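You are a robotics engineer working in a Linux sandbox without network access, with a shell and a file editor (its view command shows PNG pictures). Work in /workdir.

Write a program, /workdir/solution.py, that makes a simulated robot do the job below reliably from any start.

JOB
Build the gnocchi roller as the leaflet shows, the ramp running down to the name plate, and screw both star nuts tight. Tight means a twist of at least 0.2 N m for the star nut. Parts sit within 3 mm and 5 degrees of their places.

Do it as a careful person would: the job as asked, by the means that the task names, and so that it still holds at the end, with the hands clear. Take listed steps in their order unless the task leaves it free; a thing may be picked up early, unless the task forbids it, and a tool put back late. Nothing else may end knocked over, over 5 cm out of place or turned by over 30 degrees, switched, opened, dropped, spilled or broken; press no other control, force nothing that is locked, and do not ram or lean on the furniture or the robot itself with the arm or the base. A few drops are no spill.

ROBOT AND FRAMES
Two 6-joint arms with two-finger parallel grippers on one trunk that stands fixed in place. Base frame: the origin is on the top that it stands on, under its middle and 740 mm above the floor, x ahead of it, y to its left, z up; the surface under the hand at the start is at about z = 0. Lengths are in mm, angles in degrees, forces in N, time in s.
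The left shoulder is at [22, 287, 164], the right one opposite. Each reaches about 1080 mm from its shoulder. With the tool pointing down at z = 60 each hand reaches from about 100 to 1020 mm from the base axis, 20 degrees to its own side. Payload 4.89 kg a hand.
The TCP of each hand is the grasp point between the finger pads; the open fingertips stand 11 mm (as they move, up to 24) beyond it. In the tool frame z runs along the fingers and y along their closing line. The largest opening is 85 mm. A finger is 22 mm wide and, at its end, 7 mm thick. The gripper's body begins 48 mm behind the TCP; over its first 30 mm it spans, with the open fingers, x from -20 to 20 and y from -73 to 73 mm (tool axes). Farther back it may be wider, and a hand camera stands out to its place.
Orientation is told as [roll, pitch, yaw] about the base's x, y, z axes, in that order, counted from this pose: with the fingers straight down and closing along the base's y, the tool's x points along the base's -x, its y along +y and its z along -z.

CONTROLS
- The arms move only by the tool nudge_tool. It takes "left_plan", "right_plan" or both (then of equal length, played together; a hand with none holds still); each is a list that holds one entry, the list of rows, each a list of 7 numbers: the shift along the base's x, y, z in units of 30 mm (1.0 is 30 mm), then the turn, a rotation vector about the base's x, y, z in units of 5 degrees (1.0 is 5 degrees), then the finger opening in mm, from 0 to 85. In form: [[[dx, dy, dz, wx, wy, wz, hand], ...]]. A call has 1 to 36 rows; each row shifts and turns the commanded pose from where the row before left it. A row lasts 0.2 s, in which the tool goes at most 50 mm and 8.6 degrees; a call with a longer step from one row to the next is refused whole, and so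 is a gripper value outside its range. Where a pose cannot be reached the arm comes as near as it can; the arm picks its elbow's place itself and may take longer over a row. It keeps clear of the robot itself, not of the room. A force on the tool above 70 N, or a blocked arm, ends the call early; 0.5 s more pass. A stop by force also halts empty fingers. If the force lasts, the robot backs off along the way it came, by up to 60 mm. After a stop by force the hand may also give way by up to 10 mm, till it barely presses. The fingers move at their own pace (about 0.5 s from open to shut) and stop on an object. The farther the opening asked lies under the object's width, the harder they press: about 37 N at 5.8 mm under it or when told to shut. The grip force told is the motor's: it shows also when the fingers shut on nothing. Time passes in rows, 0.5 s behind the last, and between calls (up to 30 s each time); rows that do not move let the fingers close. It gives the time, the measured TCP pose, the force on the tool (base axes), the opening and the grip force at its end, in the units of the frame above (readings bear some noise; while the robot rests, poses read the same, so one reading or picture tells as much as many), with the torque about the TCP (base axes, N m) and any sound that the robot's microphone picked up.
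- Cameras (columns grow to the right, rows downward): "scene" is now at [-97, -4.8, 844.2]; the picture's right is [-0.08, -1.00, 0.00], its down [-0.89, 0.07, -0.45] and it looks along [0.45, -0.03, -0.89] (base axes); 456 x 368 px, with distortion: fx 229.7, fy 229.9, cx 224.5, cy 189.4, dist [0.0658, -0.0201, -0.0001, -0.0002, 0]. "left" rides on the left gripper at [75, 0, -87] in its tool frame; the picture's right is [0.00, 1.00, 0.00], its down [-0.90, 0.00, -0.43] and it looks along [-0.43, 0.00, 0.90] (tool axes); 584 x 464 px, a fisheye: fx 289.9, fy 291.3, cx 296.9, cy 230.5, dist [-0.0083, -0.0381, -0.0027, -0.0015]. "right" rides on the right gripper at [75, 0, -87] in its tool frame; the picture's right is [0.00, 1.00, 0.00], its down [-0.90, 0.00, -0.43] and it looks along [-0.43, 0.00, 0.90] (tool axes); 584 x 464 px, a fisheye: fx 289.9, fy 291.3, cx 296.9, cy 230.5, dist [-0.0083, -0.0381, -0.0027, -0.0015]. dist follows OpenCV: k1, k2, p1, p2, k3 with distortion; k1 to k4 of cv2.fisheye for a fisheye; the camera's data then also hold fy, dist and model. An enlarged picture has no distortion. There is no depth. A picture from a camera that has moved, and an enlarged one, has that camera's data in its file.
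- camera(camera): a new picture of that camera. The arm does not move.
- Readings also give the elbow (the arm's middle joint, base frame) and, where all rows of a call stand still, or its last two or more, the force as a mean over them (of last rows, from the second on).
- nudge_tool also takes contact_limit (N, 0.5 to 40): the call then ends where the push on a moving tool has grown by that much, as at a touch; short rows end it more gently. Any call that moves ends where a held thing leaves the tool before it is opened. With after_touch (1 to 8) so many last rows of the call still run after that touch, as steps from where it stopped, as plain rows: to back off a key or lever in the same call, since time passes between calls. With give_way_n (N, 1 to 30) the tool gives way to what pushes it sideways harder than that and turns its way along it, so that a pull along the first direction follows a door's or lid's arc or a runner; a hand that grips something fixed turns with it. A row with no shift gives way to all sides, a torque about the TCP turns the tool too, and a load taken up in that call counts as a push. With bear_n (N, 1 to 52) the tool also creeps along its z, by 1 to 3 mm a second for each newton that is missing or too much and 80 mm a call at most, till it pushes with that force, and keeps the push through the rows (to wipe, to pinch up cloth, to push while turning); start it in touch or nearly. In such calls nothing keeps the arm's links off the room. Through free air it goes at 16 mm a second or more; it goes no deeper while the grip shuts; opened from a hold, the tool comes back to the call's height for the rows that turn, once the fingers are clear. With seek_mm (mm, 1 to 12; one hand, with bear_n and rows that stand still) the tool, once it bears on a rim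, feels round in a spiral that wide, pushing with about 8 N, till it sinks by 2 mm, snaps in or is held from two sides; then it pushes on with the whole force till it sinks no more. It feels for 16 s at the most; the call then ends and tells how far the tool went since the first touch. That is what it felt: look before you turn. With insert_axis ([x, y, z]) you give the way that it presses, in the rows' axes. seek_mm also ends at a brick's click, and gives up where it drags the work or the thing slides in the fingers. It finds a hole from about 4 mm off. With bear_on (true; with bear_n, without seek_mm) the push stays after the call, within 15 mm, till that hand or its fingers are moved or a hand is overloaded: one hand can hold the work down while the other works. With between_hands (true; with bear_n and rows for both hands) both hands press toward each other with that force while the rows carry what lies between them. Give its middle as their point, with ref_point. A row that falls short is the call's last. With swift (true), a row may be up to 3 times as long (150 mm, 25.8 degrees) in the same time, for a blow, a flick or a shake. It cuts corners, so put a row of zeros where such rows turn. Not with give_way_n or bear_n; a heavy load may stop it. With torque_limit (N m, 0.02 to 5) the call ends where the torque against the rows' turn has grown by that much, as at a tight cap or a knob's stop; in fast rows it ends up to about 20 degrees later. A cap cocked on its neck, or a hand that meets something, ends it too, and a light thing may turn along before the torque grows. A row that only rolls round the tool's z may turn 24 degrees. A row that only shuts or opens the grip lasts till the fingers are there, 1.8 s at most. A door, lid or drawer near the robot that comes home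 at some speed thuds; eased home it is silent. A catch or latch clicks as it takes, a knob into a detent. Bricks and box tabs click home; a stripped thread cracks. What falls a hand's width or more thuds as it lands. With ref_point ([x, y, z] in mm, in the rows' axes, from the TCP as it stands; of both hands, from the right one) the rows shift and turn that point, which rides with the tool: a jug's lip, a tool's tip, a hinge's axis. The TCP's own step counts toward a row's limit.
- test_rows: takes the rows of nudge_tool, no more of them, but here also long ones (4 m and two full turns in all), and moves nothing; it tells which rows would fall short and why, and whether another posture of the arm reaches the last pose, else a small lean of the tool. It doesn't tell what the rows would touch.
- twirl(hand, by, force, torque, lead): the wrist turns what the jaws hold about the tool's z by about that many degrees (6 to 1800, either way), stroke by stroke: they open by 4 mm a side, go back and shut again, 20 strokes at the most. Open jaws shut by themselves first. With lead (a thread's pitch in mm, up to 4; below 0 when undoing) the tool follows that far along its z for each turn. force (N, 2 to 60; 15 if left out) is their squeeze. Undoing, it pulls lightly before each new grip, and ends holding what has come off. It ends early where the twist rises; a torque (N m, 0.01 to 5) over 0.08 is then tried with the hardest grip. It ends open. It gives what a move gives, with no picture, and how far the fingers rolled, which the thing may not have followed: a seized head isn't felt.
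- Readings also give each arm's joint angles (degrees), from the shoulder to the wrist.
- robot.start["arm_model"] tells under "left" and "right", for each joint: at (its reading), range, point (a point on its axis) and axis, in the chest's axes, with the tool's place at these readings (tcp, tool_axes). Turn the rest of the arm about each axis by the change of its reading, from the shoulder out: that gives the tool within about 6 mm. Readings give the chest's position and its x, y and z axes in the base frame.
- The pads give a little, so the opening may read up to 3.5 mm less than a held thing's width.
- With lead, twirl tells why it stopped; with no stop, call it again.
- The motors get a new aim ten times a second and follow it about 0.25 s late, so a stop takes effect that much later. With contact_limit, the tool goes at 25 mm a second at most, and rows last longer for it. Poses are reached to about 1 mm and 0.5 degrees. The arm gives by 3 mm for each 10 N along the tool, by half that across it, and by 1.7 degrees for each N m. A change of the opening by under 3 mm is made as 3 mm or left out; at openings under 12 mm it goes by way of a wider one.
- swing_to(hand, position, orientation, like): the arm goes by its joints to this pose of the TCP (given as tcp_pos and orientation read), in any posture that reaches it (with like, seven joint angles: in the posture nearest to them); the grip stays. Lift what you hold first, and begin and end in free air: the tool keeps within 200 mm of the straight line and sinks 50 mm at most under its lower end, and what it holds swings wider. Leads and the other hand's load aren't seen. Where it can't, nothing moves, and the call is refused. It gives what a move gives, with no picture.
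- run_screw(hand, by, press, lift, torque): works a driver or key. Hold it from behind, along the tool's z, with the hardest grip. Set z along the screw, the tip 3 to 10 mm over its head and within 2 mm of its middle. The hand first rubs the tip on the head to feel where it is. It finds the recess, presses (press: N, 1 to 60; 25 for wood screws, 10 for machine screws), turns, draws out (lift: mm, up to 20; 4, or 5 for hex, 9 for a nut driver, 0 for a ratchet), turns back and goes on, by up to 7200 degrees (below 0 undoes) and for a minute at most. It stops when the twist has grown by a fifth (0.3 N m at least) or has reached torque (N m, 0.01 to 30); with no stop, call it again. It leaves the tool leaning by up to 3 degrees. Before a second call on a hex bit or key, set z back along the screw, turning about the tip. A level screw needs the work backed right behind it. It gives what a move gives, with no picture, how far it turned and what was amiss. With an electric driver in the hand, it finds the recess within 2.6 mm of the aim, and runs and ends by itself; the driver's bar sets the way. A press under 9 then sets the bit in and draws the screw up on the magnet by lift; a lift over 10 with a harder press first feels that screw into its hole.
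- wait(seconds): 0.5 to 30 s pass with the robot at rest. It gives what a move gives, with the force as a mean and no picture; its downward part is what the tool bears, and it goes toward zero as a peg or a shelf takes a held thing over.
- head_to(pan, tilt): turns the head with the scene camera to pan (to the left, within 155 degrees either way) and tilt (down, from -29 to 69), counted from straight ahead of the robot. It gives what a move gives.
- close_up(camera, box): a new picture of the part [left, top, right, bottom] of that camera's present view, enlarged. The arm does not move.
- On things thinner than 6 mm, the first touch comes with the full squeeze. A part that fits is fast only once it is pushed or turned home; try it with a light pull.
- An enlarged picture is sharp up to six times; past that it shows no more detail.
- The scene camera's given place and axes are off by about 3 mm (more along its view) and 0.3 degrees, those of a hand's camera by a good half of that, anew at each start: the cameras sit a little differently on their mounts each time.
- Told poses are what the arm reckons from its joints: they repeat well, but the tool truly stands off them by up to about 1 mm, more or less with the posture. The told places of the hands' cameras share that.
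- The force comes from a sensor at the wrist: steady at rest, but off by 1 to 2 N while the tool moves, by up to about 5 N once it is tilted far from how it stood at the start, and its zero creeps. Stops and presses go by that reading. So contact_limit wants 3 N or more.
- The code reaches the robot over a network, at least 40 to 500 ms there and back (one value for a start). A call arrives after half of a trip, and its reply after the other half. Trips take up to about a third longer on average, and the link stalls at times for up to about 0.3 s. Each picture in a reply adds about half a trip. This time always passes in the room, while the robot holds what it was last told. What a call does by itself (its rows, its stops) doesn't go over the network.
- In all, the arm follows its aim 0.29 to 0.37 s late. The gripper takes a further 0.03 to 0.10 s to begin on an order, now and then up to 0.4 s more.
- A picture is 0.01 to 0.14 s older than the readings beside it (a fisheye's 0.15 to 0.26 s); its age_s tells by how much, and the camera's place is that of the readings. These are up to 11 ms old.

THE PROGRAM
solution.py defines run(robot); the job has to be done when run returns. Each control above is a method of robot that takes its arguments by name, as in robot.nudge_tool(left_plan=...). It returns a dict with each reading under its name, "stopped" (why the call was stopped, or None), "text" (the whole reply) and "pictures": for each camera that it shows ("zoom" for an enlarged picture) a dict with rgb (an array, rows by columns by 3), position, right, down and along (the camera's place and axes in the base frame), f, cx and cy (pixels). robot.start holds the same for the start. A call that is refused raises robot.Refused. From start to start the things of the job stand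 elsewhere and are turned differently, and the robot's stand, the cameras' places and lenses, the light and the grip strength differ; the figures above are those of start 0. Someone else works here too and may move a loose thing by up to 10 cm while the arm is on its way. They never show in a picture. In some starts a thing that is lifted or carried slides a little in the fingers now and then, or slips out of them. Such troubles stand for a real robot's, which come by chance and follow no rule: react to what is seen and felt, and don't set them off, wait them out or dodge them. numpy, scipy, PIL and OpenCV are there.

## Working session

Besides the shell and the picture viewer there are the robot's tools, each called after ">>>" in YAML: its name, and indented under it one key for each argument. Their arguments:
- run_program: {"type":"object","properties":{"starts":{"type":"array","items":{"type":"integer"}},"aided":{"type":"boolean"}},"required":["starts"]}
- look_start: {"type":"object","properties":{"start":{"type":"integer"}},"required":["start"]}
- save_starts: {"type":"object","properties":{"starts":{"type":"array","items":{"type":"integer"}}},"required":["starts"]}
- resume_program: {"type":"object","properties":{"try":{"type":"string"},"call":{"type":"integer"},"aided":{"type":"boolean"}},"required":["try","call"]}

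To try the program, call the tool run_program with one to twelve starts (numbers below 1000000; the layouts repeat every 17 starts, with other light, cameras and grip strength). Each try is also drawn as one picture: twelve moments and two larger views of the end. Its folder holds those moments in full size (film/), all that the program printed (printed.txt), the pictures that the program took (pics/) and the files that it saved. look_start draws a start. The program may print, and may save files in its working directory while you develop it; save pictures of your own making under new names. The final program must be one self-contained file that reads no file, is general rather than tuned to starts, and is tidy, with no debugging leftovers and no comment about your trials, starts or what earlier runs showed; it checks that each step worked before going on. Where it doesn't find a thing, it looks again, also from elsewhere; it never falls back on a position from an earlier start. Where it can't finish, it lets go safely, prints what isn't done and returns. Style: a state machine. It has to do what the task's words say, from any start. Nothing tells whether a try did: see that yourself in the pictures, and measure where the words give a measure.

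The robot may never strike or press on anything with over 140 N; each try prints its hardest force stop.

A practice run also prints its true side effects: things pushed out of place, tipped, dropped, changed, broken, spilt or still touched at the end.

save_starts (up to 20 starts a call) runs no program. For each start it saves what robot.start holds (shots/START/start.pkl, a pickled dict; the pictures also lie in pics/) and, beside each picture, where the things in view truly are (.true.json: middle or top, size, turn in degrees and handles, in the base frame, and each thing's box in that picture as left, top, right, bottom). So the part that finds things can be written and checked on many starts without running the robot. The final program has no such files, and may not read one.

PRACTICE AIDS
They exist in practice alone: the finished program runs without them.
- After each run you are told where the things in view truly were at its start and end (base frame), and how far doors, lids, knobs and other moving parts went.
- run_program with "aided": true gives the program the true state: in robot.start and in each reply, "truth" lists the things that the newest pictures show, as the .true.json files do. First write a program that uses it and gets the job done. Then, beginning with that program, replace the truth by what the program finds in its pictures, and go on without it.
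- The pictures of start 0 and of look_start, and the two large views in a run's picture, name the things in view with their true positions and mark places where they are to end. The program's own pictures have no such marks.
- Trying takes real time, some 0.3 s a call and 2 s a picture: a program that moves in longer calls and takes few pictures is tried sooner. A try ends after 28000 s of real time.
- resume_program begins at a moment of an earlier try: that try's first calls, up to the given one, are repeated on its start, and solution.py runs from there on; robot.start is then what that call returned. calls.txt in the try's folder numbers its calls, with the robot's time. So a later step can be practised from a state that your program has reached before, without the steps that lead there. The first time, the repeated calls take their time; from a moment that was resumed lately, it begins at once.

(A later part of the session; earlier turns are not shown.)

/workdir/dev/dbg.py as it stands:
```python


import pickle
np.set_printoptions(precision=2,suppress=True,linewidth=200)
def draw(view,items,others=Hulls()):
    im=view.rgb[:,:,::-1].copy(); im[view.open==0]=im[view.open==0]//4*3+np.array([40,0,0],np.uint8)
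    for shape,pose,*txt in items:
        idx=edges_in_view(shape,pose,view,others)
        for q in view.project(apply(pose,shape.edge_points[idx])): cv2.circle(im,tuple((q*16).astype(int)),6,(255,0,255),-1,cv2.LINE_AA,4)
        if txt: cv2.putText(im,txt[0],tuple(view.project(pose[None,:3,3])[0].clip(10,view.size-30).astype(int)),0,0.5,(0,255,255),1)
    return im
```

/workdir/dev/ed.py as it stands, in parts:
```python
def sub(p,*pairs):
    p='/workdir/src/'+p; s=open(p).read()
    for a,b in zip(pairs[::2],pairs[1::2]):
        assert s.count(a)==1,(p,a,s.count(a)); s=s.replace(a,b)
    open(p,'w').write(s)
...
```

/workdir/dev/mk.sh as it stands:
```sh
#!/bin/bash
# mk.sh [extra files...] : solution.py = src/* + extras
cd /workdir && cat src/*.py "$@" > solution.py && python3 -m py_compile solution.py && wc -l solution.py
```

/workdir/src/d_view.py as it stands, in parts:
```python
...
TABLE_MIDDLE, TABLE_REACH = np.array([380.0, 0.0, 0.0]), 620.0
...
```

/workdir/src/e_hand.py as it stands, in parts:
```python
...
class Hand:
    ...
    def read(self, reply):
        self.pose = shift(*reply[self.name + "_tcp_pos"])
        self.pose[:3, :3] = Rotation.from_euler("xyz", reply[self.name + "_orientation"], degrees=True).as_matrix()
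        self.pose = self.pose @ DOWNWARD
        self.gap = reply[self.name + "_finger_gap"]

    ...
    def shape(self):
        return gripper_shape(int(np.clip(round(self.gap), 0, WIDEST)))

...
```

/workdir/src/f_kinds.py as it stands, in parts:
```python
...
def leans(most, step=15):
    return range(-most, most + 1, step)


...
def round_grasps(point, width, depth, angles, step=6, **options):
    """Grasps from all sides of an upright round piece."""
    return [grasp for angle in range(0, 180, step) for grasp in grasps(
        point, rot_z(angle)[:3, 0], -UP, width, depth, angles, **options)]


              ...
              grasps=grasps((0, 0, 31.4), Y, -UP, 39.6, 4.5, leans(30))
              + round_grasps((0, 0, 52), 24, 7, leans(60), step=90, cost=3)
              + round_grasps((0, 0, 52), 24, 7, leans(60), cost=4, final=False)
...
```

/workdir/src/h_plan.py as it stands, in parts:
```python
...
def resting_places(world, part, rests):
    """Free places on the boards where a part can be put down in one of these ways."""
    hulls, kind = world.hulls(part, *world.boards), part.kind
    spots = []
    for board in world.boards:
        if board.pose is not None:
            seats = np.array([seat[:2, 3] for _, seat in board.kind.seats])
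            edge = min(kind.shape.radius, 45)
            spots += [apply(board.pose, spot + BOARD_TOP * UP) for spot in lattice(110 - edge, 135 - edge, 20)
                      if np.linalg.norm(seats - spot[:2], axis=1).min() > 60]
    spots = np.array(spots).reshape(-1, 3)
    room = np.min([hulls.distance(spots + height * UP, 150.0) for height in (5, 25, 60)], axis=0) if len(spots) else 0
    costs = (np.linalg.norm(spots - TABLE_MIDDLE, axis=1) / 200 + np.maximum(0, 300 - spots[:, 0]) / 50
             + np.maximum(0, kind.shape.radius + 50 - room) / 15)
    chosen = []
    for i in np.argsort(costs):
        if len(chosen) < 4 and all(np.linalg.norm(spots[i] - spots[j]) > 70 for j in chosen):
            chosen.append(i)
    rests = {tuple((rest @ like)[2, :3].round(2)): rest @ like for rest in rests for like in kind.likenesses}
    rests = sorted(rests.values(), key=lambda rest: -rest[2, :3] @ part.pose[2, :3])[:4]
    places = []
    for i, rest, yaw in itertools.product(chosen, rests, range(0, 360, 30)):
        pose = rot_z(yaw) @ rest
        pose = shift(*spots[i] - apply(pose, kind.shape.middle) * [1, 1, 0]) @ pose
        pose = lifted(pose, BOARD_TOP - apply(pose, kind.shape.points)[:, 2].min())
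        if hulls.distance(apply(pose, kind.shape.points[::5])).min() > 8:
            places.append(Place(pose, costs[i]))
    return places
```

```bash
cd /workdir && cat src/d_view.py
```

```text
# ---------------------------------------------------------------- pictures

# Mean and spread of each paint's tint (against the table's) and brightness, as View.tint gives them.
PAINTS = {
    "table": ((0.0, 0.0, -0.35), (0.025, 0.04, 0.45)),
    "board": ((-0.045, -0.005, -0.1), (0.025, 0.04, 0.4)),
    "cream": ((-0.11, -0.12, 0.0), (0.04, 0.07, 0.45)),
    "paper": ((-0.19, -0.29, -0.05), (0.035, 0.05, 0.4)),
    "wood": ((0.16, 0.17, -0.5), (0.05, 0.09, 0.5)),
    "brown": ((0.22, -0.01, -1.05), (0.08, 0.11, 0.4)),
    "teal": ((-0.7, -0.26, -0.8), (0.17, 0.07, 0.6)),
    "black": ((-0.17, -0.27, -1.25), (0.07, 0.12, 0.42)),
    "red": ((0.8, -0.12, -0.8), (0.2, 0.1, 0.4)),
}
EDGE_BINS = 8
TABLE_MIDDLE, TABLE_REACH = np.array([380.0, 0.0, 0.0]), 620.0


def camera_pose(picture):
    pose = shift(*picture["position"])
    pose[:3, :3] = Rotation.from_matrix(np.c_[picture["right"], picture["down"], picture["along"]]).as_matrix()
    return pose


class Camera:
    """A camera's lens, how it truly sits against its told place, and the tint that the table has in it."""

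    def __init__(self, robot, name):
        self.robot, self.name = robot, name
        self.lens = robot.start["pictures"][name]
        self.correction = np.eye(4)
        self.table_tint = np.array([0.18, 0.33])

    def pixels(self, pose, points):
        """Where points lie in the plain, distorted picture taken from a pose."""
        local, k = apply(inv(pose), points), self.lens["dist"]
        flat = np.hypot(local[:, 0], local[:, 1]) + 1e-9
        if self.lens["model"] == "fisheye":
            off_axis = np.arctan2(flat, local[:, 2])
        else:
            off_axis = np.minimum(flat / np.maximum(local[:, 2], 1), 1.6)
        radius = off_axis * (1 + k[0] * off_axis ** 2 + k[1] * off_axis ** 4)
        return local[:, :2] * (radius / flat * self.lens["f"])[:, None] + [self.lens["cx"], self.lens["cy"]]

    def zoom(self, boxes):
        limits = np.tile(self.lens["rgb"].shape[1::-1], 2)
        boxes = np.clip(np.round(boxes), 0, limits).astype(int).tolist()
        return View([self.robot.close_up(camera=self.name, box=box)["pictures"]["zoom"] for box in boxes], self)

    def balance(self, view):
        """Takes the commonest tint near the expected one for the table's."""
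        points = TABLE_MIDDLE + lattice(200, 350, 8)
        tints = view.pick(view.tint, view.project(points[view.shows(points)]))[:, :2]
        for width in (3, 2, 1, 1, 1) * (len(tints) > 100):
            weights = np.exp(-np.square((tints - self.table_tint) / [0.04, 0.06] / width).sum(1))
            self.table_tint = np.average(tints, axis=0, weights=weights + 1e-9)


class View:
    """Enlarged pictures from one place of a camera, joined, with the robot's own body masked out."""

    def __init__(self, pictures, camera):
        self.camera, self.told = camera, camera_pose(pictures[0])
        self.correct(camera.correction)
        self.focal = max(picture["f"] for picture in pictures)
        spans = np.array([[(np.array(corner) - [p["cx"], p["cy"]]) / p["f"] * self.focal
                           for corner in ((0, 0), p["rgb"].shape[1::-1])] for p in pictures])
        self.centre = -spans[:, 0].min(0)
        self.size = np.round(spans[:, 1].max(0) + self.centre).astype(int)
        self.rgb = np.zeros((self.size[1], self.size[0], 3), np.uint8)
        self.open = np.zeros(self.rgb.shape[:2], np.uint8)
        for picture, span in zip(pictures, spans):
            scale = self.focal / picture["f"]
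            warp = np.c_[scale * np.eye(2), span[0] + self.centre]
            piece = cv2.warpAffine(picture["rgb"], warp, self.size, borderMode=cv2.BORDER_REPLICATE)
            covered = cv2.warpAffine(np.ones(picture["rgb"].shape[:2], np.uint8), warp, self.size) > 0
            shared = covered & (self.open > 0)
            if shared.sum() > 500:
                piece = cv2.convertScaleAbs(piece, alpha=self.rgb[shared].mean() / piece[shared].mean())
            self.rgb[covered], self.open[covered] = piece[covered], 1
        self.open = cv2.erode(self.open, np.ones((7, 7)), borderValue=0)
        self.tone = cv2.GaussianBlur(np.sqrt(self.rgb.astype(np.float32) + 4), (0, 0), 0.9)
        self.edge_cache = {}

    def correct(self, correction):
        self.pose = self.told @ correction
        self.eye = self.pose[:3, 3]

    def local(self, points):
        return (points - self.eye) @ self.pose[:3, :3]

    def project(self, points):
        local = self.local(points)
        return local[..., :2] / np.maximum(local[..., 2:], 1) * self.focal + self.centre

    def pick(self, image, pixels):
        """The image's values at these pixels, those of its border where they lie outside."""
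        column = (pixels[..., 0] + 0.5).astype(np.int32).clip(0, self.size[0] - 1)
        row = (pixels[..., 1] + 0.5).astype(np.int32).clip(0, self.size[1] - 1)
        return image[row, column]

    def shows(self, points):
        return self.pick(self.open, self.project(points)) > 0

    def mask(self, corner_sets, margin):
        """Masks out convex bodies, each given by its corners."""
        for corners in corner_sets:
            depth = self.local(corners)[:, 2]
            if depth.min() > 5:
                outline = cv2.convexHull(self.project(corners).clip(-2e4, 2e4).astype(np.int32))
                cv2.fillConvexPoly(self.open, outline, 0)
                cv2.polylines(self.open, [outline], True, 0, int(2 * margin * self.focal / depth.mean()) + 3)

    def without(self, corner_sets):
        """This view with more bodies masked out."""
        other = copy.copy(self)
        other.open, other.paints = self.open.copy(), self.paints
        other.mask(corner_sets, 0.5)
        return other

    def tint(self):
        """Red against green and green against blue, as logarithms, and the brightness likewise."""
        light = 2 * np.log(cv2.GaussianBlur(self.tone, (0, 0), 0.8))
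        brightness = light.mean(2)
        brightness -= np.percentile(brightness[self.open > 0], 80) if self.open.any() else 0
        return np.dstack([light[..., 0] - light[..., 1], light[..., 1] - light[..., 2], brightness])

    def paints(self):
        """For each paint, how likely each pixel shows it."""
        tint = self.tint - np.float32([*self.camera.table_tint, 0])
        paints = {}
        for name, (mean, spread) in PAINTS.items():
            misfit = np.square((tint - np.float32(mean)) / np.float32(spread)) @ np.float32([1 / 6] * 3)
            paints[name] = ((1 + misfit) ** -4.5 / np.prod(spread)).astype(np.float16)
        total = sum(paints.values(), np.full(tint.shape[:2], 0.3, np.float32))
        for odds in paints.values():
            odds /= total
        paints["cream"] = paints["cream"] + paints["paper"] * (self.rgb[..., :2].min(2) > 225)
        return paints

    def edge_maps(self, spread):
        """For each direction, how clear an edge lies within so many pixels of each pixel."""
        if not self.edge_cache:
            dx, dy = (cv2.Sobel(self.tone, cv2.CV_32F, *order, scale=1 / 8) for order in ((1, 0), (0, 1)))
            a, b = (dx * dx - dy * dy).sum(2), 2 * (dx * dy).sum(2)
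            strength = np.sqrt(np.hypot(a, b))
            clear = np.clip((strength - 0.04 - 2 * np.median(strength)) / 0.25, 0, 1)
            self.edge_cache[0] = np.array([np.uint8(255 * clear * np.clip(
                (a * np.cos(angle) + b * np.sin(angle)) / (strength ** 2 + 1e-9) * 4 - 2.4, 0, 1))
                for angle in np.float32(np.arange(EDGE_BINS) * 2 * np.pi / EDGE_BINS)])
        if spread not in self.edge_cache:
            for stale in list(self.edge_cache)[1:-1]:
                del self.edge_cache[stale]
            size = (2 * spread + 1,) * 2
            self.edge_cache[spread] = np.array([cv2.blur(cv2.dilate(layer, np.ones(size)), size)
                                                for layer in self.edge_cache[0]])
        return self.edge_cache[spread]


# ---------------------------------------------------------------- fitting a model to a picture

@dataclass
class Sighting:
    """A fitted pose: what share of the model is in view, and what shares of the edges and of the colours
    in view the picture bears out."""
    pose: np.ndarray
    seen: float
    edges: float
    colour: float

    @property
    def match(self):
        return 0.7 * self.edges + 0.3 * self.colour

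    @property
    def merit(self):
        return self.match * min(1.0, 0.6 + self.seen)


def unhidden(points, view, others):
    return view.shows(points) & ~others.hides(points + 1.5 * unit(view.eye - points), view.eye, 0.3)


def edges_in_view(shape, pose, view, others):
    shown = shape.edges_seen(apply(inv(pose), view.eye))
    return shown[unhidden(apply(pose, shape.edge_points[shown]), view, others)]


def match_edges(shape, shown, pose, view, reach):
    """For model edge points: the way across the edge, how far the picture's edge lies that way (within
    reach), how clear it is, the length that each point stands for, and the size of a pixel there."""
    points = apply(pose, shape.edge_points[shown])
    sight = points - view.eye
    across = np.cross(unit(sight), shape.edge_ways[shown] @ pose[:3, :3].T)
    lengths = shape.edge_lengths[shown] * np.linalg.norm(across, axis=1)
    across = unit(across)
    pixels = view.project(points)
    tangents = unit(view.project(points + 0.1 * np.cross(across, unit(sight))) - pixels)
    normals = np.c_[-tangents[:, 1], tangents[:, 0]]
    gain = np.einsum("ij,ij->i", view.project(points + 0.1 * across) - pixels, normals) / 0.1
    normals *= np.sign(gain)[:, None]
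    pixel = 1 / np.maximum(np.abs(gain), 1e-3)
    span = max(reach / np.median(pixel), 2.0)
    steps = np.arange(-np.ceil(span) - 1, np.ceil(span) + 1.5)
    grid = (pixels[:, None] + steps[:, None] * normals[:, None]).astype(np.float32)
    profile = sum(cv2.remap(view.tone, grid + np.float32(k * tangents[:, None]), None, cv2.INTER_LINEAR,
                            borderMode=cv2.BORDER_REPLICATE) for k in (-3, -1.5, 0, 1.5, 3)) / 5
    slope = np.linalg.norm(np.diff(profile, axis=1), axis=2)
    steps = steps[:-1] + 0.5
    peaks = (slope[:, 1:-1] >= slope[:, :-2]) & (slope[:, 1:-1] > slope[:, 2:])
    merit = peaks * np.sqrt(np.clip(slope[:, 1:-1] - 0.06, 0, 0.6)) * np.exp(-(steps[1:-1] / span) ** 2)
    best, rows = merit.argmax(1) + 1, np.arange(len(points))
    before, peak, after = slope[rows, best - 1], slope[rows, best], slope[rows, best + 1]
    offsets = steps[best] + 0.5 * (before - after) / np.minimum(before - 2 * peak + after, -1e-6)
    clear = (merit.max(1) > 0) * np.clip((peak - 0.08) / 0.2, 0, 1)
    return points, across, np.clip(offsets, -span - 1, span + 1) * pixel, clear, lengths, pixel


def edge_equations(shape, shown, pose, view, reach, frame):
    """Normal equations for a small motion of the shape, taken in the given frame."""
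    points, across, offsets, clear, lengths, pixel = match_edges(shape, shown, pose, view, reach)
    ways = across @ frame[:3, :3]
    rows = np.c_[ways, np.radians(np.cross(apply(inv(frame), points), ways))]
    spread = 0.3 * reach + 0.3 * pixel
    weights = clear * lengths / 4 / (spread ** 2 + pixel ** 2 / 4) / (1 + (offsets / spread) ** 2) ** 1.5
    return rows.T @ (rows * weights[:, None]), rows.T @ (weights * offsets)


def fit(shape, pose, view, others, slack, axes=np.eye(4), reaches=(5, 3, 2, 1.2, 0.8, 0.6)):
    """Moves a pose till the shape's edges lie on those in the picture. Slack tells how unsure the pose is,
    as shifts along and turns about the given axes, through the shape's middle."""
    frame = shift(*apply(pose, shape.middle) - axes[:3, 3]) @ axes
    stiffness = 1 / np.square(slack)
    start, moved, shown, shown_at = pose, np.zeros(6), None, None
    for reach in np.repeat(reaches, 2):
        if shown is None or np.abs(moved - shown_at).max() > 2:
            shown, shown_at = edges_in_view(shape, pose, view, others), moved
        if len(shown) < 8:
            break
        matrix, vector = edge_equations(shape, shown, pose, view, reach, frame @ shift(*moved[:3]))
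        step = np.linalg.solve(matrix + np.diag(stiffness), vector - stiffness * moved)
        moved = untwist(shift(*moved[:3] + step[:3]) @ turn(step[3:]) @ turn(moved[3:]))
        pose = frame @ twist(moved) @ inv(frame) @ start
    return judge(shape, pose, view, others)


def calibrate(sightings, shape, pose, others, camera_slack, slack):
    """Finds how a camera truly sits, together with the pose of a thing, from pairs of a view and the
    pose that the thing seems to have in it."""
    stiffness, moved = 20 / np.square(np.r_[camera_slack, slack]), np.zeros(12)
    for _ in range(3):
        matrix, vector = np.diag(stiffness), -stiffness * moved
        for view, seeming in sightings:
            shown = edges_in_view(shape, seeming, view, others)
            weights, pulls = edge_equations(shape, shown, seeming, view, 0.8, view.pose)
            link = inv(view.told @ twist(moved[:6])) @ pose @ twist(moved[6:])
            carried = np.array([untwist(link @ twist(axis / 100) @ inv(link)) * 100 for axis in np.eye(6)])
            chain, error = np.c_[-np.eye(6), carried.T], untwist(inv(view.pose) @ seeming @ inv(link))
            matrix, vector = matrix + chain.T @ weights @ chain, vector + chain.T @ (pulls + weights @ error)
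        moved = moved + np.linalg.solve(matrix, vector)
    return twist(moved[:6]), pose @ twist(moved[6:])


def judge(shape, pose, view, others):
    """How well the picture bears out a pose."""
    eye = apply(inv(pose), view.eye)
    facing = shape.edges_seen(eye)
    shown = facing[unhidden(apply(pose, shape.edge_points[facing]), view, others)]
    if len(shown) < 8:
        return Sighting(pose, 0.0, 0.0, 0.0)
    _, _, offsets, clear, lengths, pixel = match_edges(shape, shown, pose, view, 0.8)
    edges = np.average(clear * np.exp(-(offsets / (0.45 + 0.7 * pixel)) ** 2), weights=lengths + 1e-6)
    skin = shape.skin_seen(eye)
    skin = skin[(shape.skin_colours[skin] != "steel") & unhidden(apply(pose, shape.skin_points[skin]), view, others)]
    colours = paint_at(view, shape.skin_colours[skin], view.project(apply(pose, shape.skin_points[skin])))
    return Sighting(pose, len(shown) / len(facing), edges, colours.mean() if len(skin) else 0.0)


def paint_at(view, colours, pixels):
    """How well these pixels (..., point, 2) show the colours that the points should have."""
    values = np.zeros(pixels.shape[:-1], np.float32)
    for colour in set(colours):
        values[..., colours == colour] = view.pick(view.paints[colour], pixels[..., colours == colour, :])
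    return values


def some(indices, count):
    return indices[(np.arange(min(count, len(indices))) * 0.6180339 % 1 * len(indices)).astype(int)]


def rate_shifts(shape, pose, shifts, view, others, step):
    """A rough merit for each shift of a pose; step is the distance between neighbouring shifts."""
    middle = shift(*np.median(shifts, axis=0)) @ pose
    eye = apply(inv(middle), view.eye)
    edges = some(edges_in_view(shape, middle, view, others), 90)
    skin = shape.skin_seen(eye)
    skin = some(skin[shape.skin_colours[skin] != "steel"], 60)
    skin = skin[unhidden(apply(middle, shape.skin_points[skin]), view, others)]
    if len(edges) < 12 or len(skin) < 6:
        return np.zeros(len(shifts))
    points = apply(middle, shape.edge_points[edges])
    ways = view.project(points + shape.edge_ways[edges] @ pose[:3, :3].T) - view.project(points)
    bins = np.round((np.arctan2(ways[:, 1], ways[:, 0]) / np.pi + 0.5) * EDGE_BINS).astype(int) % EDGE_BINS
    maps = view.edge_maps(int(np.clip(0.5 * step * view.focal / np.linalg.norm(eye - shape.middle), 1, 8)))
    pixels = view.project(apply(pose, shape.edge_points[edges]) + shifts[:, None]).round().astype(np.int32)
    clear = maps[bins, pixels[..., 1].clip(0, view.size[1] - 1), pixels[..., 0].clip(0, view.size[0] - 1)]
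    pixels = view.project(apply(pose, shape.skin_points[skin]) + shifts[:, None])
    colours = paint_at(view, shape.skin_colours[skin], pixels)
    return 0.6 / 255 * np.average(clear, axis=1, weights=np.hypot(*ways.T)) + 0.4 * colours.mean(1)
```

```bash
cd /workdir && export OMP_NUM_THREADS=1 OPENBLAS_NUM_THREADS=1 && python3 - <<'E'
exec(open('/workdir/dev/ed.py').read())
sub('f_kinds','round_grasps((0, 0, 52), 24, 7, leans(60), step=90, cost=3)','round_grasps((0, 0, 52), 24, 7, leans(45), step=90, cost=3)')
sub('h_plan','''    costs = (np.linalg.norm(spots - TABLE_MIDDLE, axis=1) / 200 + np.maximum(0, 300 - spots[:, 0]) / 50
             + np.maximum(0, kind.shape.radius + 50 - room) / 15)''','''    costs = (np.linalg.norm(spots - TABLE_MIDDLE, axis=1) / 200 + np.linalg.norm(spots - part.middle, axis=1) / 500
             + np.maximum(0, 300 - spots[:, 0]) / 50 + np.maximum(0, kind.shape.radius + 50 - room) / 15)''')
E
cat dev/ed.py; cat dev/t_find.py | head -40; dev/mk.sh dev/dbg.py dev/log.py
```

```text
def sub(p,*pairs):
    p='/workdir/src/'+p; s=open(p).read()
    for a,b in zip(pairs[::2],pairs[1::2]):
        assert s.count(a)==1,(p,a,s.count(a)); s=s.replace(a,b)
    open(p,'w').write(s)
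def span(p,a,b,new):
    p='/workdir/src/'+p; s=open(p).read(); i=s.index(a); j=s.index(b,i) if b else len(s); open(p,'w').write(s[:i]+new+s[j:])
exec(open('/workdir/dev/common.py').read())
TR=pickle.load(open('/workdir/dev/truths.pkl','rb'))
for d in sorted(TR):
    if len(sys.argv)>1 and d.split('start')[1] not in sys.argv[1:]: continue
    v=loadviews(d)[0][1]
    w=World(); line=[]; t0=time.time(); w.find_landmarks(v)
    tb=[p for n,p in TR[d] if KIND[n] is BASE][0]
    c,_=calibrate([(v,w.base.pose)],BASE.shape,tb,w.hulls(w.base),(3,3,4,.3,.3,.3),(.4,.4,.3,.1,.1,.1)); v.correct(c); w.base.pose=tb; w.leaflet.pose=None
    w.take_stock(v)
    for t in [w.leaflet,*w.boards,*w.parts]:
        if t.pose is None: line.append('!!%s none'%t.kind.name); continue
        e=min(np.linalg.norm(t.middle-apply(p,t.shape.middle)) for n,p in TR[d] if KIND[n] is t.kind)
        line.append('%s%s %.0f/%.0f'%('!!' if e>9 else '',t.kind.name[:3],e,judge(t.kind.shape,t.pose,v,w.hulls(t)).merit*100))
    print(d[-7:],'%.0fs'%(time.time()-t0),untwist(c).round(1),' '.join(line),flush=True)
2367 solution.pyTraceback (most recent call last):
  File "<stdin>", line 2, in <module>
  File "<string>", line 2, in sub
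FileNotFoundError: [Errno 2] No such file or directory: '/workdir/src/f_kinds'
```

```bash
cd /workdir && export OMP_NUM_THREADS=1 OPENBLAS_NUM_THREADS=1 && python3 - <<'E'
exec(open('/workdir/dev/ed.py').read())
sub('f_kinds.py','round_grasps((0, 0, 52), 24, 7, leans(60), step=90, cost=3)','round_grasps((0, 0, 52), 24, 7, leans(45), step=90, cost=3)')
sub('h_plan.py','''    costs = (np.linalg.norm(spots - TABLE_MIDDLE, axis=1) / 200 + np.maximum(0, 300 - spots[:, 0]) / 50
             + np.maximum(0, kind.shape.radius + 50 - room) / 15)''','''    costs = (np.linalg.norm(spots - TABLE_MIDDLE, axis=1) / 200 + np.linalg.norm(spots - part.middle, axis=1) / 500
             + np.maximum(0, 300 - spots[:, 0]) / 50 + np.maximum(0, kind.shape.radius + 50 - room) / 15)''')
E
dev/mk.sh dev/dbg.py dev/log.py; (timeout 500 python3 dev/t_find.py > /tmp/find.txt 2>&1 &) ; timeout 500 python3 dev/t_plan.py 7 0 10 2 8 13 2>&1 | cut -c1-150; cat /tmp/find.txt
```

```text
2367 solution.py
== _start0
  ramp     MO l c3.8 lean 0>0 open 8/18 fc 1.9/0.4 arm 99/99 roll 90>-94 z[112, 112, 112, 132, 144, 144, 144, 144, 144, 144] 0.6s
  side fra MO l c2.3 lean 0>0 open 18/18 fc 0.0/1.4 arm 99/99 roll 91>89 z[53, 53, 53, 73, 131, 131] 2.1s
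  side fra MO l c2.8 lean 15>15 open 18/18 fc 0.0/1.6 arm 99/99 roll 87>80 z[48, 48, 48, 48, 68, 131, 131, 131, 131] 0.4s
  plain ro MO r c0.8 lean 0>0 open 17/17 fc 0.0/0.0 arm 99/99 roll -7>-80 z[50, 101, 130, 130, 130, 130] 0.8s
  crank ro MO l c4.7 lean 10>55 open 17/17 fc 0.1/0.3 arm 99/99 roll 91>-40 z[32, 88, 97, 142, 147, 144, 144] 2.9s
  hopper   MO l c0.2 lean 0>0 open 18/18 fc 0.0/0.0 arm 99/99 roll -8>-1 z[51, 51, 51, 116, 132, 132, 132, 132] 0.4s
  star nut MO r c0.6 lean 0>0 open 17/17 fc 0.0/0.0 arm 99/99 roll -48>-74 z[26, 26, 26, 26, 103, 121, 150, 150, 150] 0.6s
  star nut ST l c6.8 lean 37>53 open 11/17 fc 1.1/0.0 arm 99/86 roll 25>-22 z[27, 32, 39, 45, 48, 48, 47] 0.9s
  star nut MO l c0.2 lean 0>0 open 17/17 fc 0.0/0.0 arm 99/99 roll 5>-1 z[26, 31, 126, 163, 163, 150] 0.3s
  dough pu MO l c2.2 lean 0>0 open 18/18 fc 0.0/2.0 arm 99/99 roll 25>-1 z[90, 150, 179, 179] 0.7s
== start10
  ramp     MO l c3.8 lean 0>0 open 5/18 fc 1.9/0.4 arm 99/99 roll 90>-94 z[113, 113, 113, 133, 145, 145, 145, 145, 145, 145] 0.5s
  side fra MO l c2.3 lean 0>0 open 18/18 fc 0.0/1.4 arm 99/99 roll 91>89 z[54, 54, 54, 54, 132, 132] 2.0s
  side fra MO l c2.8 lean 15>15 open 18/18 fc 0.0/1.6 arm 99/99 roll 87>80 z[48, 48, 48, 48, 48, 73, 132, 132, 132, 132] 0.4s
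  plain ro MO r c0.8 lean 0>0 open 17/17 fc 0.0/0.0 arm 99/99 roll -11>-83 z[58, 120, 132, 132, 132, 132] 0.7s
  crank ro MO l c4.7 lean 4>55 open 17/17 fc 0.0/0.3 arm 99/99 roll 84>-41 z[32, 102, 117, 145, 145, 142] 2.7s
  hopper   MO l c0.3 lean 0>0 open 18/18 fc 0.0/0.0 arm 99/99 roll -25>0 z[61, 61, 61, 61, 115, 131, 131, 131] 0.3s
  star nut MO r c0.7 lean 0>0 open 17/17 fc 0.0/0.0 arm 99/99 roll -53>-77 z[27, 27, 27, 67, 104, 131, 149, 149, 149] 0.5s
  star nut SH l c3.3 lean 34>11 open 18/18 fc 0.0/0.1 arm 99/99 roll -71>4 z[32, 31, 28, 23, 19] 4.5s
  star nut ST l c5.2 lean 26>53 open 17/17 fc 0.2/0.0 arm 49/99 roll 5>38 z[31, 37, 43, 45, 45, 44] 1.7s
  star nut MO l c0.2 lean 0>0 open 17/17 fc 0.0/0.0 arm 99/99 roll 36>0 z[27, 27, 76, 163, 163, 163, 150] 0.3s
  dough pu MO l c2.2 lean 0>0 open 18/18 fc 0.0/2.0 arm 99/99 roll -4>0 z[66, 112, 162, 162, 162] 0.5s
== start13
  ramp     MO l c4.2 lean 0>0 open 5/18 fc 2.3/0.4 arm 99/99 roll 90>-92 z[113, 113, 113, 133, 145, 145, 145, 145, 145, 145] 0.4s
  side fra MO l c2.3 lean 0>0 open 18/18 fc 0.0/1.4 arm 99/99 roll 91>91 z[52, 52, 52, 66, 131, 131] 1.9s
  side fra MO l c2.8 lean 15>15 open 18/18 fc 0.0/1.6 arm 99/99 roll 87>82 z[50, 52, 52, 52, 52, 132, 132, 132, 132] 0.3s
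  plain ro MO r c0.8 lean 0>0 open 17/17 fc 0.0/0.0 arm 99/99 roll -3>-79 z[78, 118, 132, 132, 132, 132] 0.7s
  crank ro MO l c4.7 lean 4>55 open 17/17 fc 0.0/0.3 arm 99/99 roll 86>-39 z[32, 100, 105, 138, 144, 142, 142] 2.6s
  hopper   MO l c0.2 lean 0>0 open 18/18 fc 0.0/0.0 arm 99/99 roll -8>1 z[52, 52, 52, 104, 132, 132, 132, 132] 0.3s
  star nut MO r c0.6 lean 0>0 open 17/17 fc 0.0/0.0 arm 99/99 roll -45>-74 z[27, 27, 27, 67, 104, 132, 150, 150, 150] 0.6s
  star nut SH l c1.6 lean 8>11 open 18/18 fc 0.0/0.0 arm 99/99 roll 10>5 z[27, 26, 25] 1.8s
  star nut ST l c5.4 lean 20>60 open 17/17 fc 0.0/0.0 arm 99/31 roll 0>-25 z[32, 40, 44, 44, 44] 1.0s
  star nut MO l c0.1 lean 0>0 open 17/17 fc 0.0/0.0 arm 99/99 roll 5>1 z[27, 27, 104, 162, 162, 162, 149] 0.3s
  dough pu MO l c2.8 lean 0>0 open 18/18 fc 0.0/2.0 arm 99/99 roll 76>1 z[31, 104, 134, 163, 163, 163] 0.6s
== _start2
  ramp     MO r c3.9 lean 0>0 open 8/18 fc 1.9/0.4 arm 50/99 roll -100>97 z[112, 112, 112, 112, 132, 144, 144, 144, 144, 144] 0.6s
  side fra MO l c2.2 lean 15>15 open 18/18 fc 0.0/1.6 arm 99/99 roll 23>0 z[278, 278, 278, 278, 354, 355] 2.0s
  side fra MO r c2.5 lean 0>0 open 18/18 fc 0.0/1.4 arm 99/99 roll -110>-85 z[81, 81, 81, 81, 81, 164, 164, 164, 164] 1.4s
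  plain ro MO r c0.9 lean 2>0 open 17/17 fc 0.0/0.0 arm 99/99 roll -96>2 z[81, 81, 119, 133, 133, 133] 0.6s
  crank ro MO r c4.9 lean 3>55 open 17/17 fc 0.0/0.3 arm 99/99 roll 87>41 z[87, 101, 133, 145, 145, 143] 2.4s
  hopper   MO l c1.1 lean 0>0 open 18/18 fc 0.0/0.0 arm 43/99 roll -67>-96 z[26, 68, 68, 68, 132, 132, 132, 132] 0.5s
  star nut MO r c0.2 lean 0>0 open 17/17 fc 0.0/0.0 arm 99/99 roll 2>5 z[26, 60, 87, 87, 105, 150, 150, 150, 150] 0.8s
  star nut MO r c0.2 lean 0>0 open 17/17 fc 0.0/0.0 arm 99/99 roll 14>4 z[26, 26, 126, 163, 163, 163] 0.5s
  dough pu MO r c2.2 lean 0>0 open 18/18 fc 0.0/2.0 arm 99/99 roll 3>4 z[75, 133, 163, 163, 163] 0.5s
== _start7
  ramp     MO r c3.8 lean 0>0 open 8/18 fc 1.9/0.4 arm 99/99 roll -16>144 z[95, 95, 95, 132, 132, 144, 144, 144, 144, 144] 0.5s
  side fra MO r c1.5 lean 0>0 open 18/18 fc 0.0/1.4 arm 99/99 roll -5>-32 z[53, 53, 53, 67, 131, 131] 1.0s
  side fra MO r c1.5 lean 0>0 open 18/18 fc 0.0/1.4 arm 99/99 roll 7>-40 z[48, 48, 48, 48, 48, 115, 131, 131, 131] 0.7s
  plain ro MO l c0.4 lean 1>0 open 17/17 fc 0.0/0.0 arm 99/99 roll 9>-54 z[47, 101, 131, 131, 131] 0.7s
  crank ro MO l c5.4 lean 7>50 open 17/17 fc 0.0/1.5 arm 99/25 roll 2>-74 z[31, 58, 72, 129, 135, 135] 3.0s
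  hopper   MO r c2.9 lean 15>15 open 18/18 fc 0.0/0.0 arm 18/99 roll 7>57 z[28, 30, 56, 57, 120, 134, 134, 134] 0.2s
  star nut MO l c0.5 lean 0>0 open 17/17 fc 0.0/0.0 arm 99/99 roll -39>-51 z[26, 26, 26, 44, 76, 121, 150, 150, 150] 0.5s
  star nut SH l c1.5 lean 1>11 open 18/18 fc 0.0/0.0 arm 31/37 roll 17>11 z[26, 25] 3.8s
  star nut ST r c8.8 lean 20>60 open 17/17 fc 0.0/0.1 arm 16/29 roll -30>-138 z[30, 36, 41, 54, 54, 66] 0.7s
  star nut MO r c0.4 lean 0>0 open 17/17 fc 0.0/0.0 arm 44/99 roll 16>49 z[26, 68, 126, 163, 163, 150] 0.6s
  dough pu ST l c10.3 lean 37>45 open 18/18 fc 0.4/0.0 arm 34/99 roll 100>22 z[87, 73, 73, 73, 72] 2.5s
  dough pu MO l c2.5 lean 0>0 open 18/18 fc 0.0/2.0 arm 99/99 roll -23>-56 z[26, 73, 132, 163, 163, 163] 0.6s
== _start8
  ramp     MO r c3.8 lean 0>0 open 8/18 fc 1.9/0.4 arm 43/99 roll -16>144 z[95, 95, 95, 132, 144, 144, 144, 144, 144, 132] 0.5s
  side fra MO r c1.5 lean 0>0 open 18/18 fc 0.0/1.4 arm 40/99 roll -5>-33 z[53, 53, 53, 73, 131, 131] 0.9s
  side fra MO l c2.3 lean 15>15 open 18/18 fc 0.0/1.6 arm 29/99 roll 52>24 z[48, 48, 48, 48, 68, 131, 131, 131, 131] 0.5s
  plain ro MO l c0.5 lean 2>0 open 17/17 fc 0.0/0.0 arm 99/99 roll 9>-54 z[53, 57, 132, 132, 131, 131] 0.7s
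  star nut SH l c4.0 lean 26>11 open 12/18 fc 1.2/0.0 arm 43/99 roll -57>-56 z[55, 40, 34] 5.1s
  crank ro MO l c4.4 lean 4>55 open 17/17 fc 0.0/0.3 arm 99/35 roll 0>-76 z[32, 56, 93, 130, 133, 136, 129] 1.8s
  hopper   MO l c1.2 lean 15>15 open 18/18 fc 0.0/0.0 arm 27/99 roll 8>-61 z[27, 27, 28, 32, 131, 132, 132, 132] 0.2s
  star nut ST l c7.5 lean 23>60 open 7/17 fc 1.4/0.0 arm 36/42 roll 33>-69 z[62, 63, 61, 57, 57, 57, 57, 57, 56] 5.0s
  star nut MO l c0.4 lean 0>0 open 17/17 fc 0.0/0.0 arm 99/99 roll 11>-51 z[26, 26, 105, 132, 150] 0.6s
  star nut ST l c6.0 lean 26>53 open 17/17 fc 0.1/0.0 arm 99/99 roll -33>-132 z[33, 41, 46, 46, 46] 1.6s
  star nut MO r c0.4 lean 0>0 open 17/17 fc 0.0/0.0 arm 99/99 roll 7>48 z[26, 33, 121, 150] 0.5s
  dough pu MO l c2.5 lean 0>0 open 18/18 fc 0.0/2.0 arm 99/99 roll 14>-56 z[47, 99, 150, 179, 179, 179] 0.5s
_start0 37s [-0.7  0.9 -3.6 -0.1 -0.1 -0.1] lea 6/71 sid 1/66 rol 2/89 ram 1/92 sid 1/71 sid 1/64 pla 0/82 cra 2/79 hop 1/87 sta 2/67 sta 2/80 dou 1/75
start15 35s [ 1.7 -2.  -3.2  0.4  0.2  0. ] lea 3/70 sid 1/69 rol 1/76 ram 2/92 sid 2/74 sid 2/84 pla 1/81 cra 2/77 hop 3/92 sta 4/70 sta 2/69 dou 0/78
```

```bash
sleep 200; cat /tmp/find.txt; pgrep -fa t_find; free -m
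```

```text
_start0 37s [-0.7  0.9 -3.6 -0.1 -0.1 -0.1] lea 6/71 sid 1/66 rol 2/89 ram 1/92 sid 1/71 sid 1/64 pla 0/82 cra 2/79 hop 1/87 sta 2/67 sta 2/80 dou 1/75
start15 35s [ 1.7 -2.  -3.2  0.4  0.2  0. ] lea 3/70 sid 1/69 rol 1/76 ram 2/92 sid 2/74 sid 2/84 pla 1/81 cra 2/77 hop 3/92 sta 4/70 sta 2/69 dou 0/78
start16 37s [-0.3  0.3  1.7 -0.3 -0.   0.2] lea 1/81 sid 1/66 rol 1/78 ram 1/93 sid 1/72 sid 3/67 pla 2/82 cra 1/79 hop 2/81 sta 2/67 sta 2/83 dou 2/84
_start2 44s [ 1.7 -1.1  0.4  0.1  0.1 -0. ] lea 1/71 sid 2/69 rol 1/66 ram 2/88 sid 3/89 sid 3/82 pla 4/75 cra 2/77 hop 2/75 sta 2/72 sta 2/78 dou 2/71
_start3 33s [-0.3  1.6 -2.9 -0.3 -0.   0.1] lea 3/81 sid 2/64 rol 2/74 ram 2/91 sid 2/76 sid 2/75 pla 1/79 cra 2/72 hop 2/87 sta 1/80 sta 3/79 dou 1/78
_start4 39s [-0.8 -0.7 -1.4  0.1 -0.2 -0. ] lea 3/75 sid 1/65 rol 1/74 ram 2/87 sid 2/73 sid 5/59 pla 1/82 cra 2/79 hop 2/88 sta 2/77 sta 1/84 dou 1/81
_start7 34s [ 1.6 -0.4 -2.3  0.1  0.2  0.1] lea 3/80 sid 2/63 rol 2/75 ram 2/94 sid 2/74 sid 2/80 pla 3/82 cra 3/70 hop 2/86 sta 4/76 sta 3/81 dou 1/79
2354 timeout 500 python3 dev/t_find.py
               total        used        free      shared  buff/cache   available
Mem:            3984         623        3175          13         414        3361
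Swap:              0           0           0
```

```bash
pkill -f t_find; sleep 1; free -m
```

```text
               total        used        free      shared  buff/cache   available
Mem:            3984         336        3462          13         414        3648
Swap:              0           0           0
```

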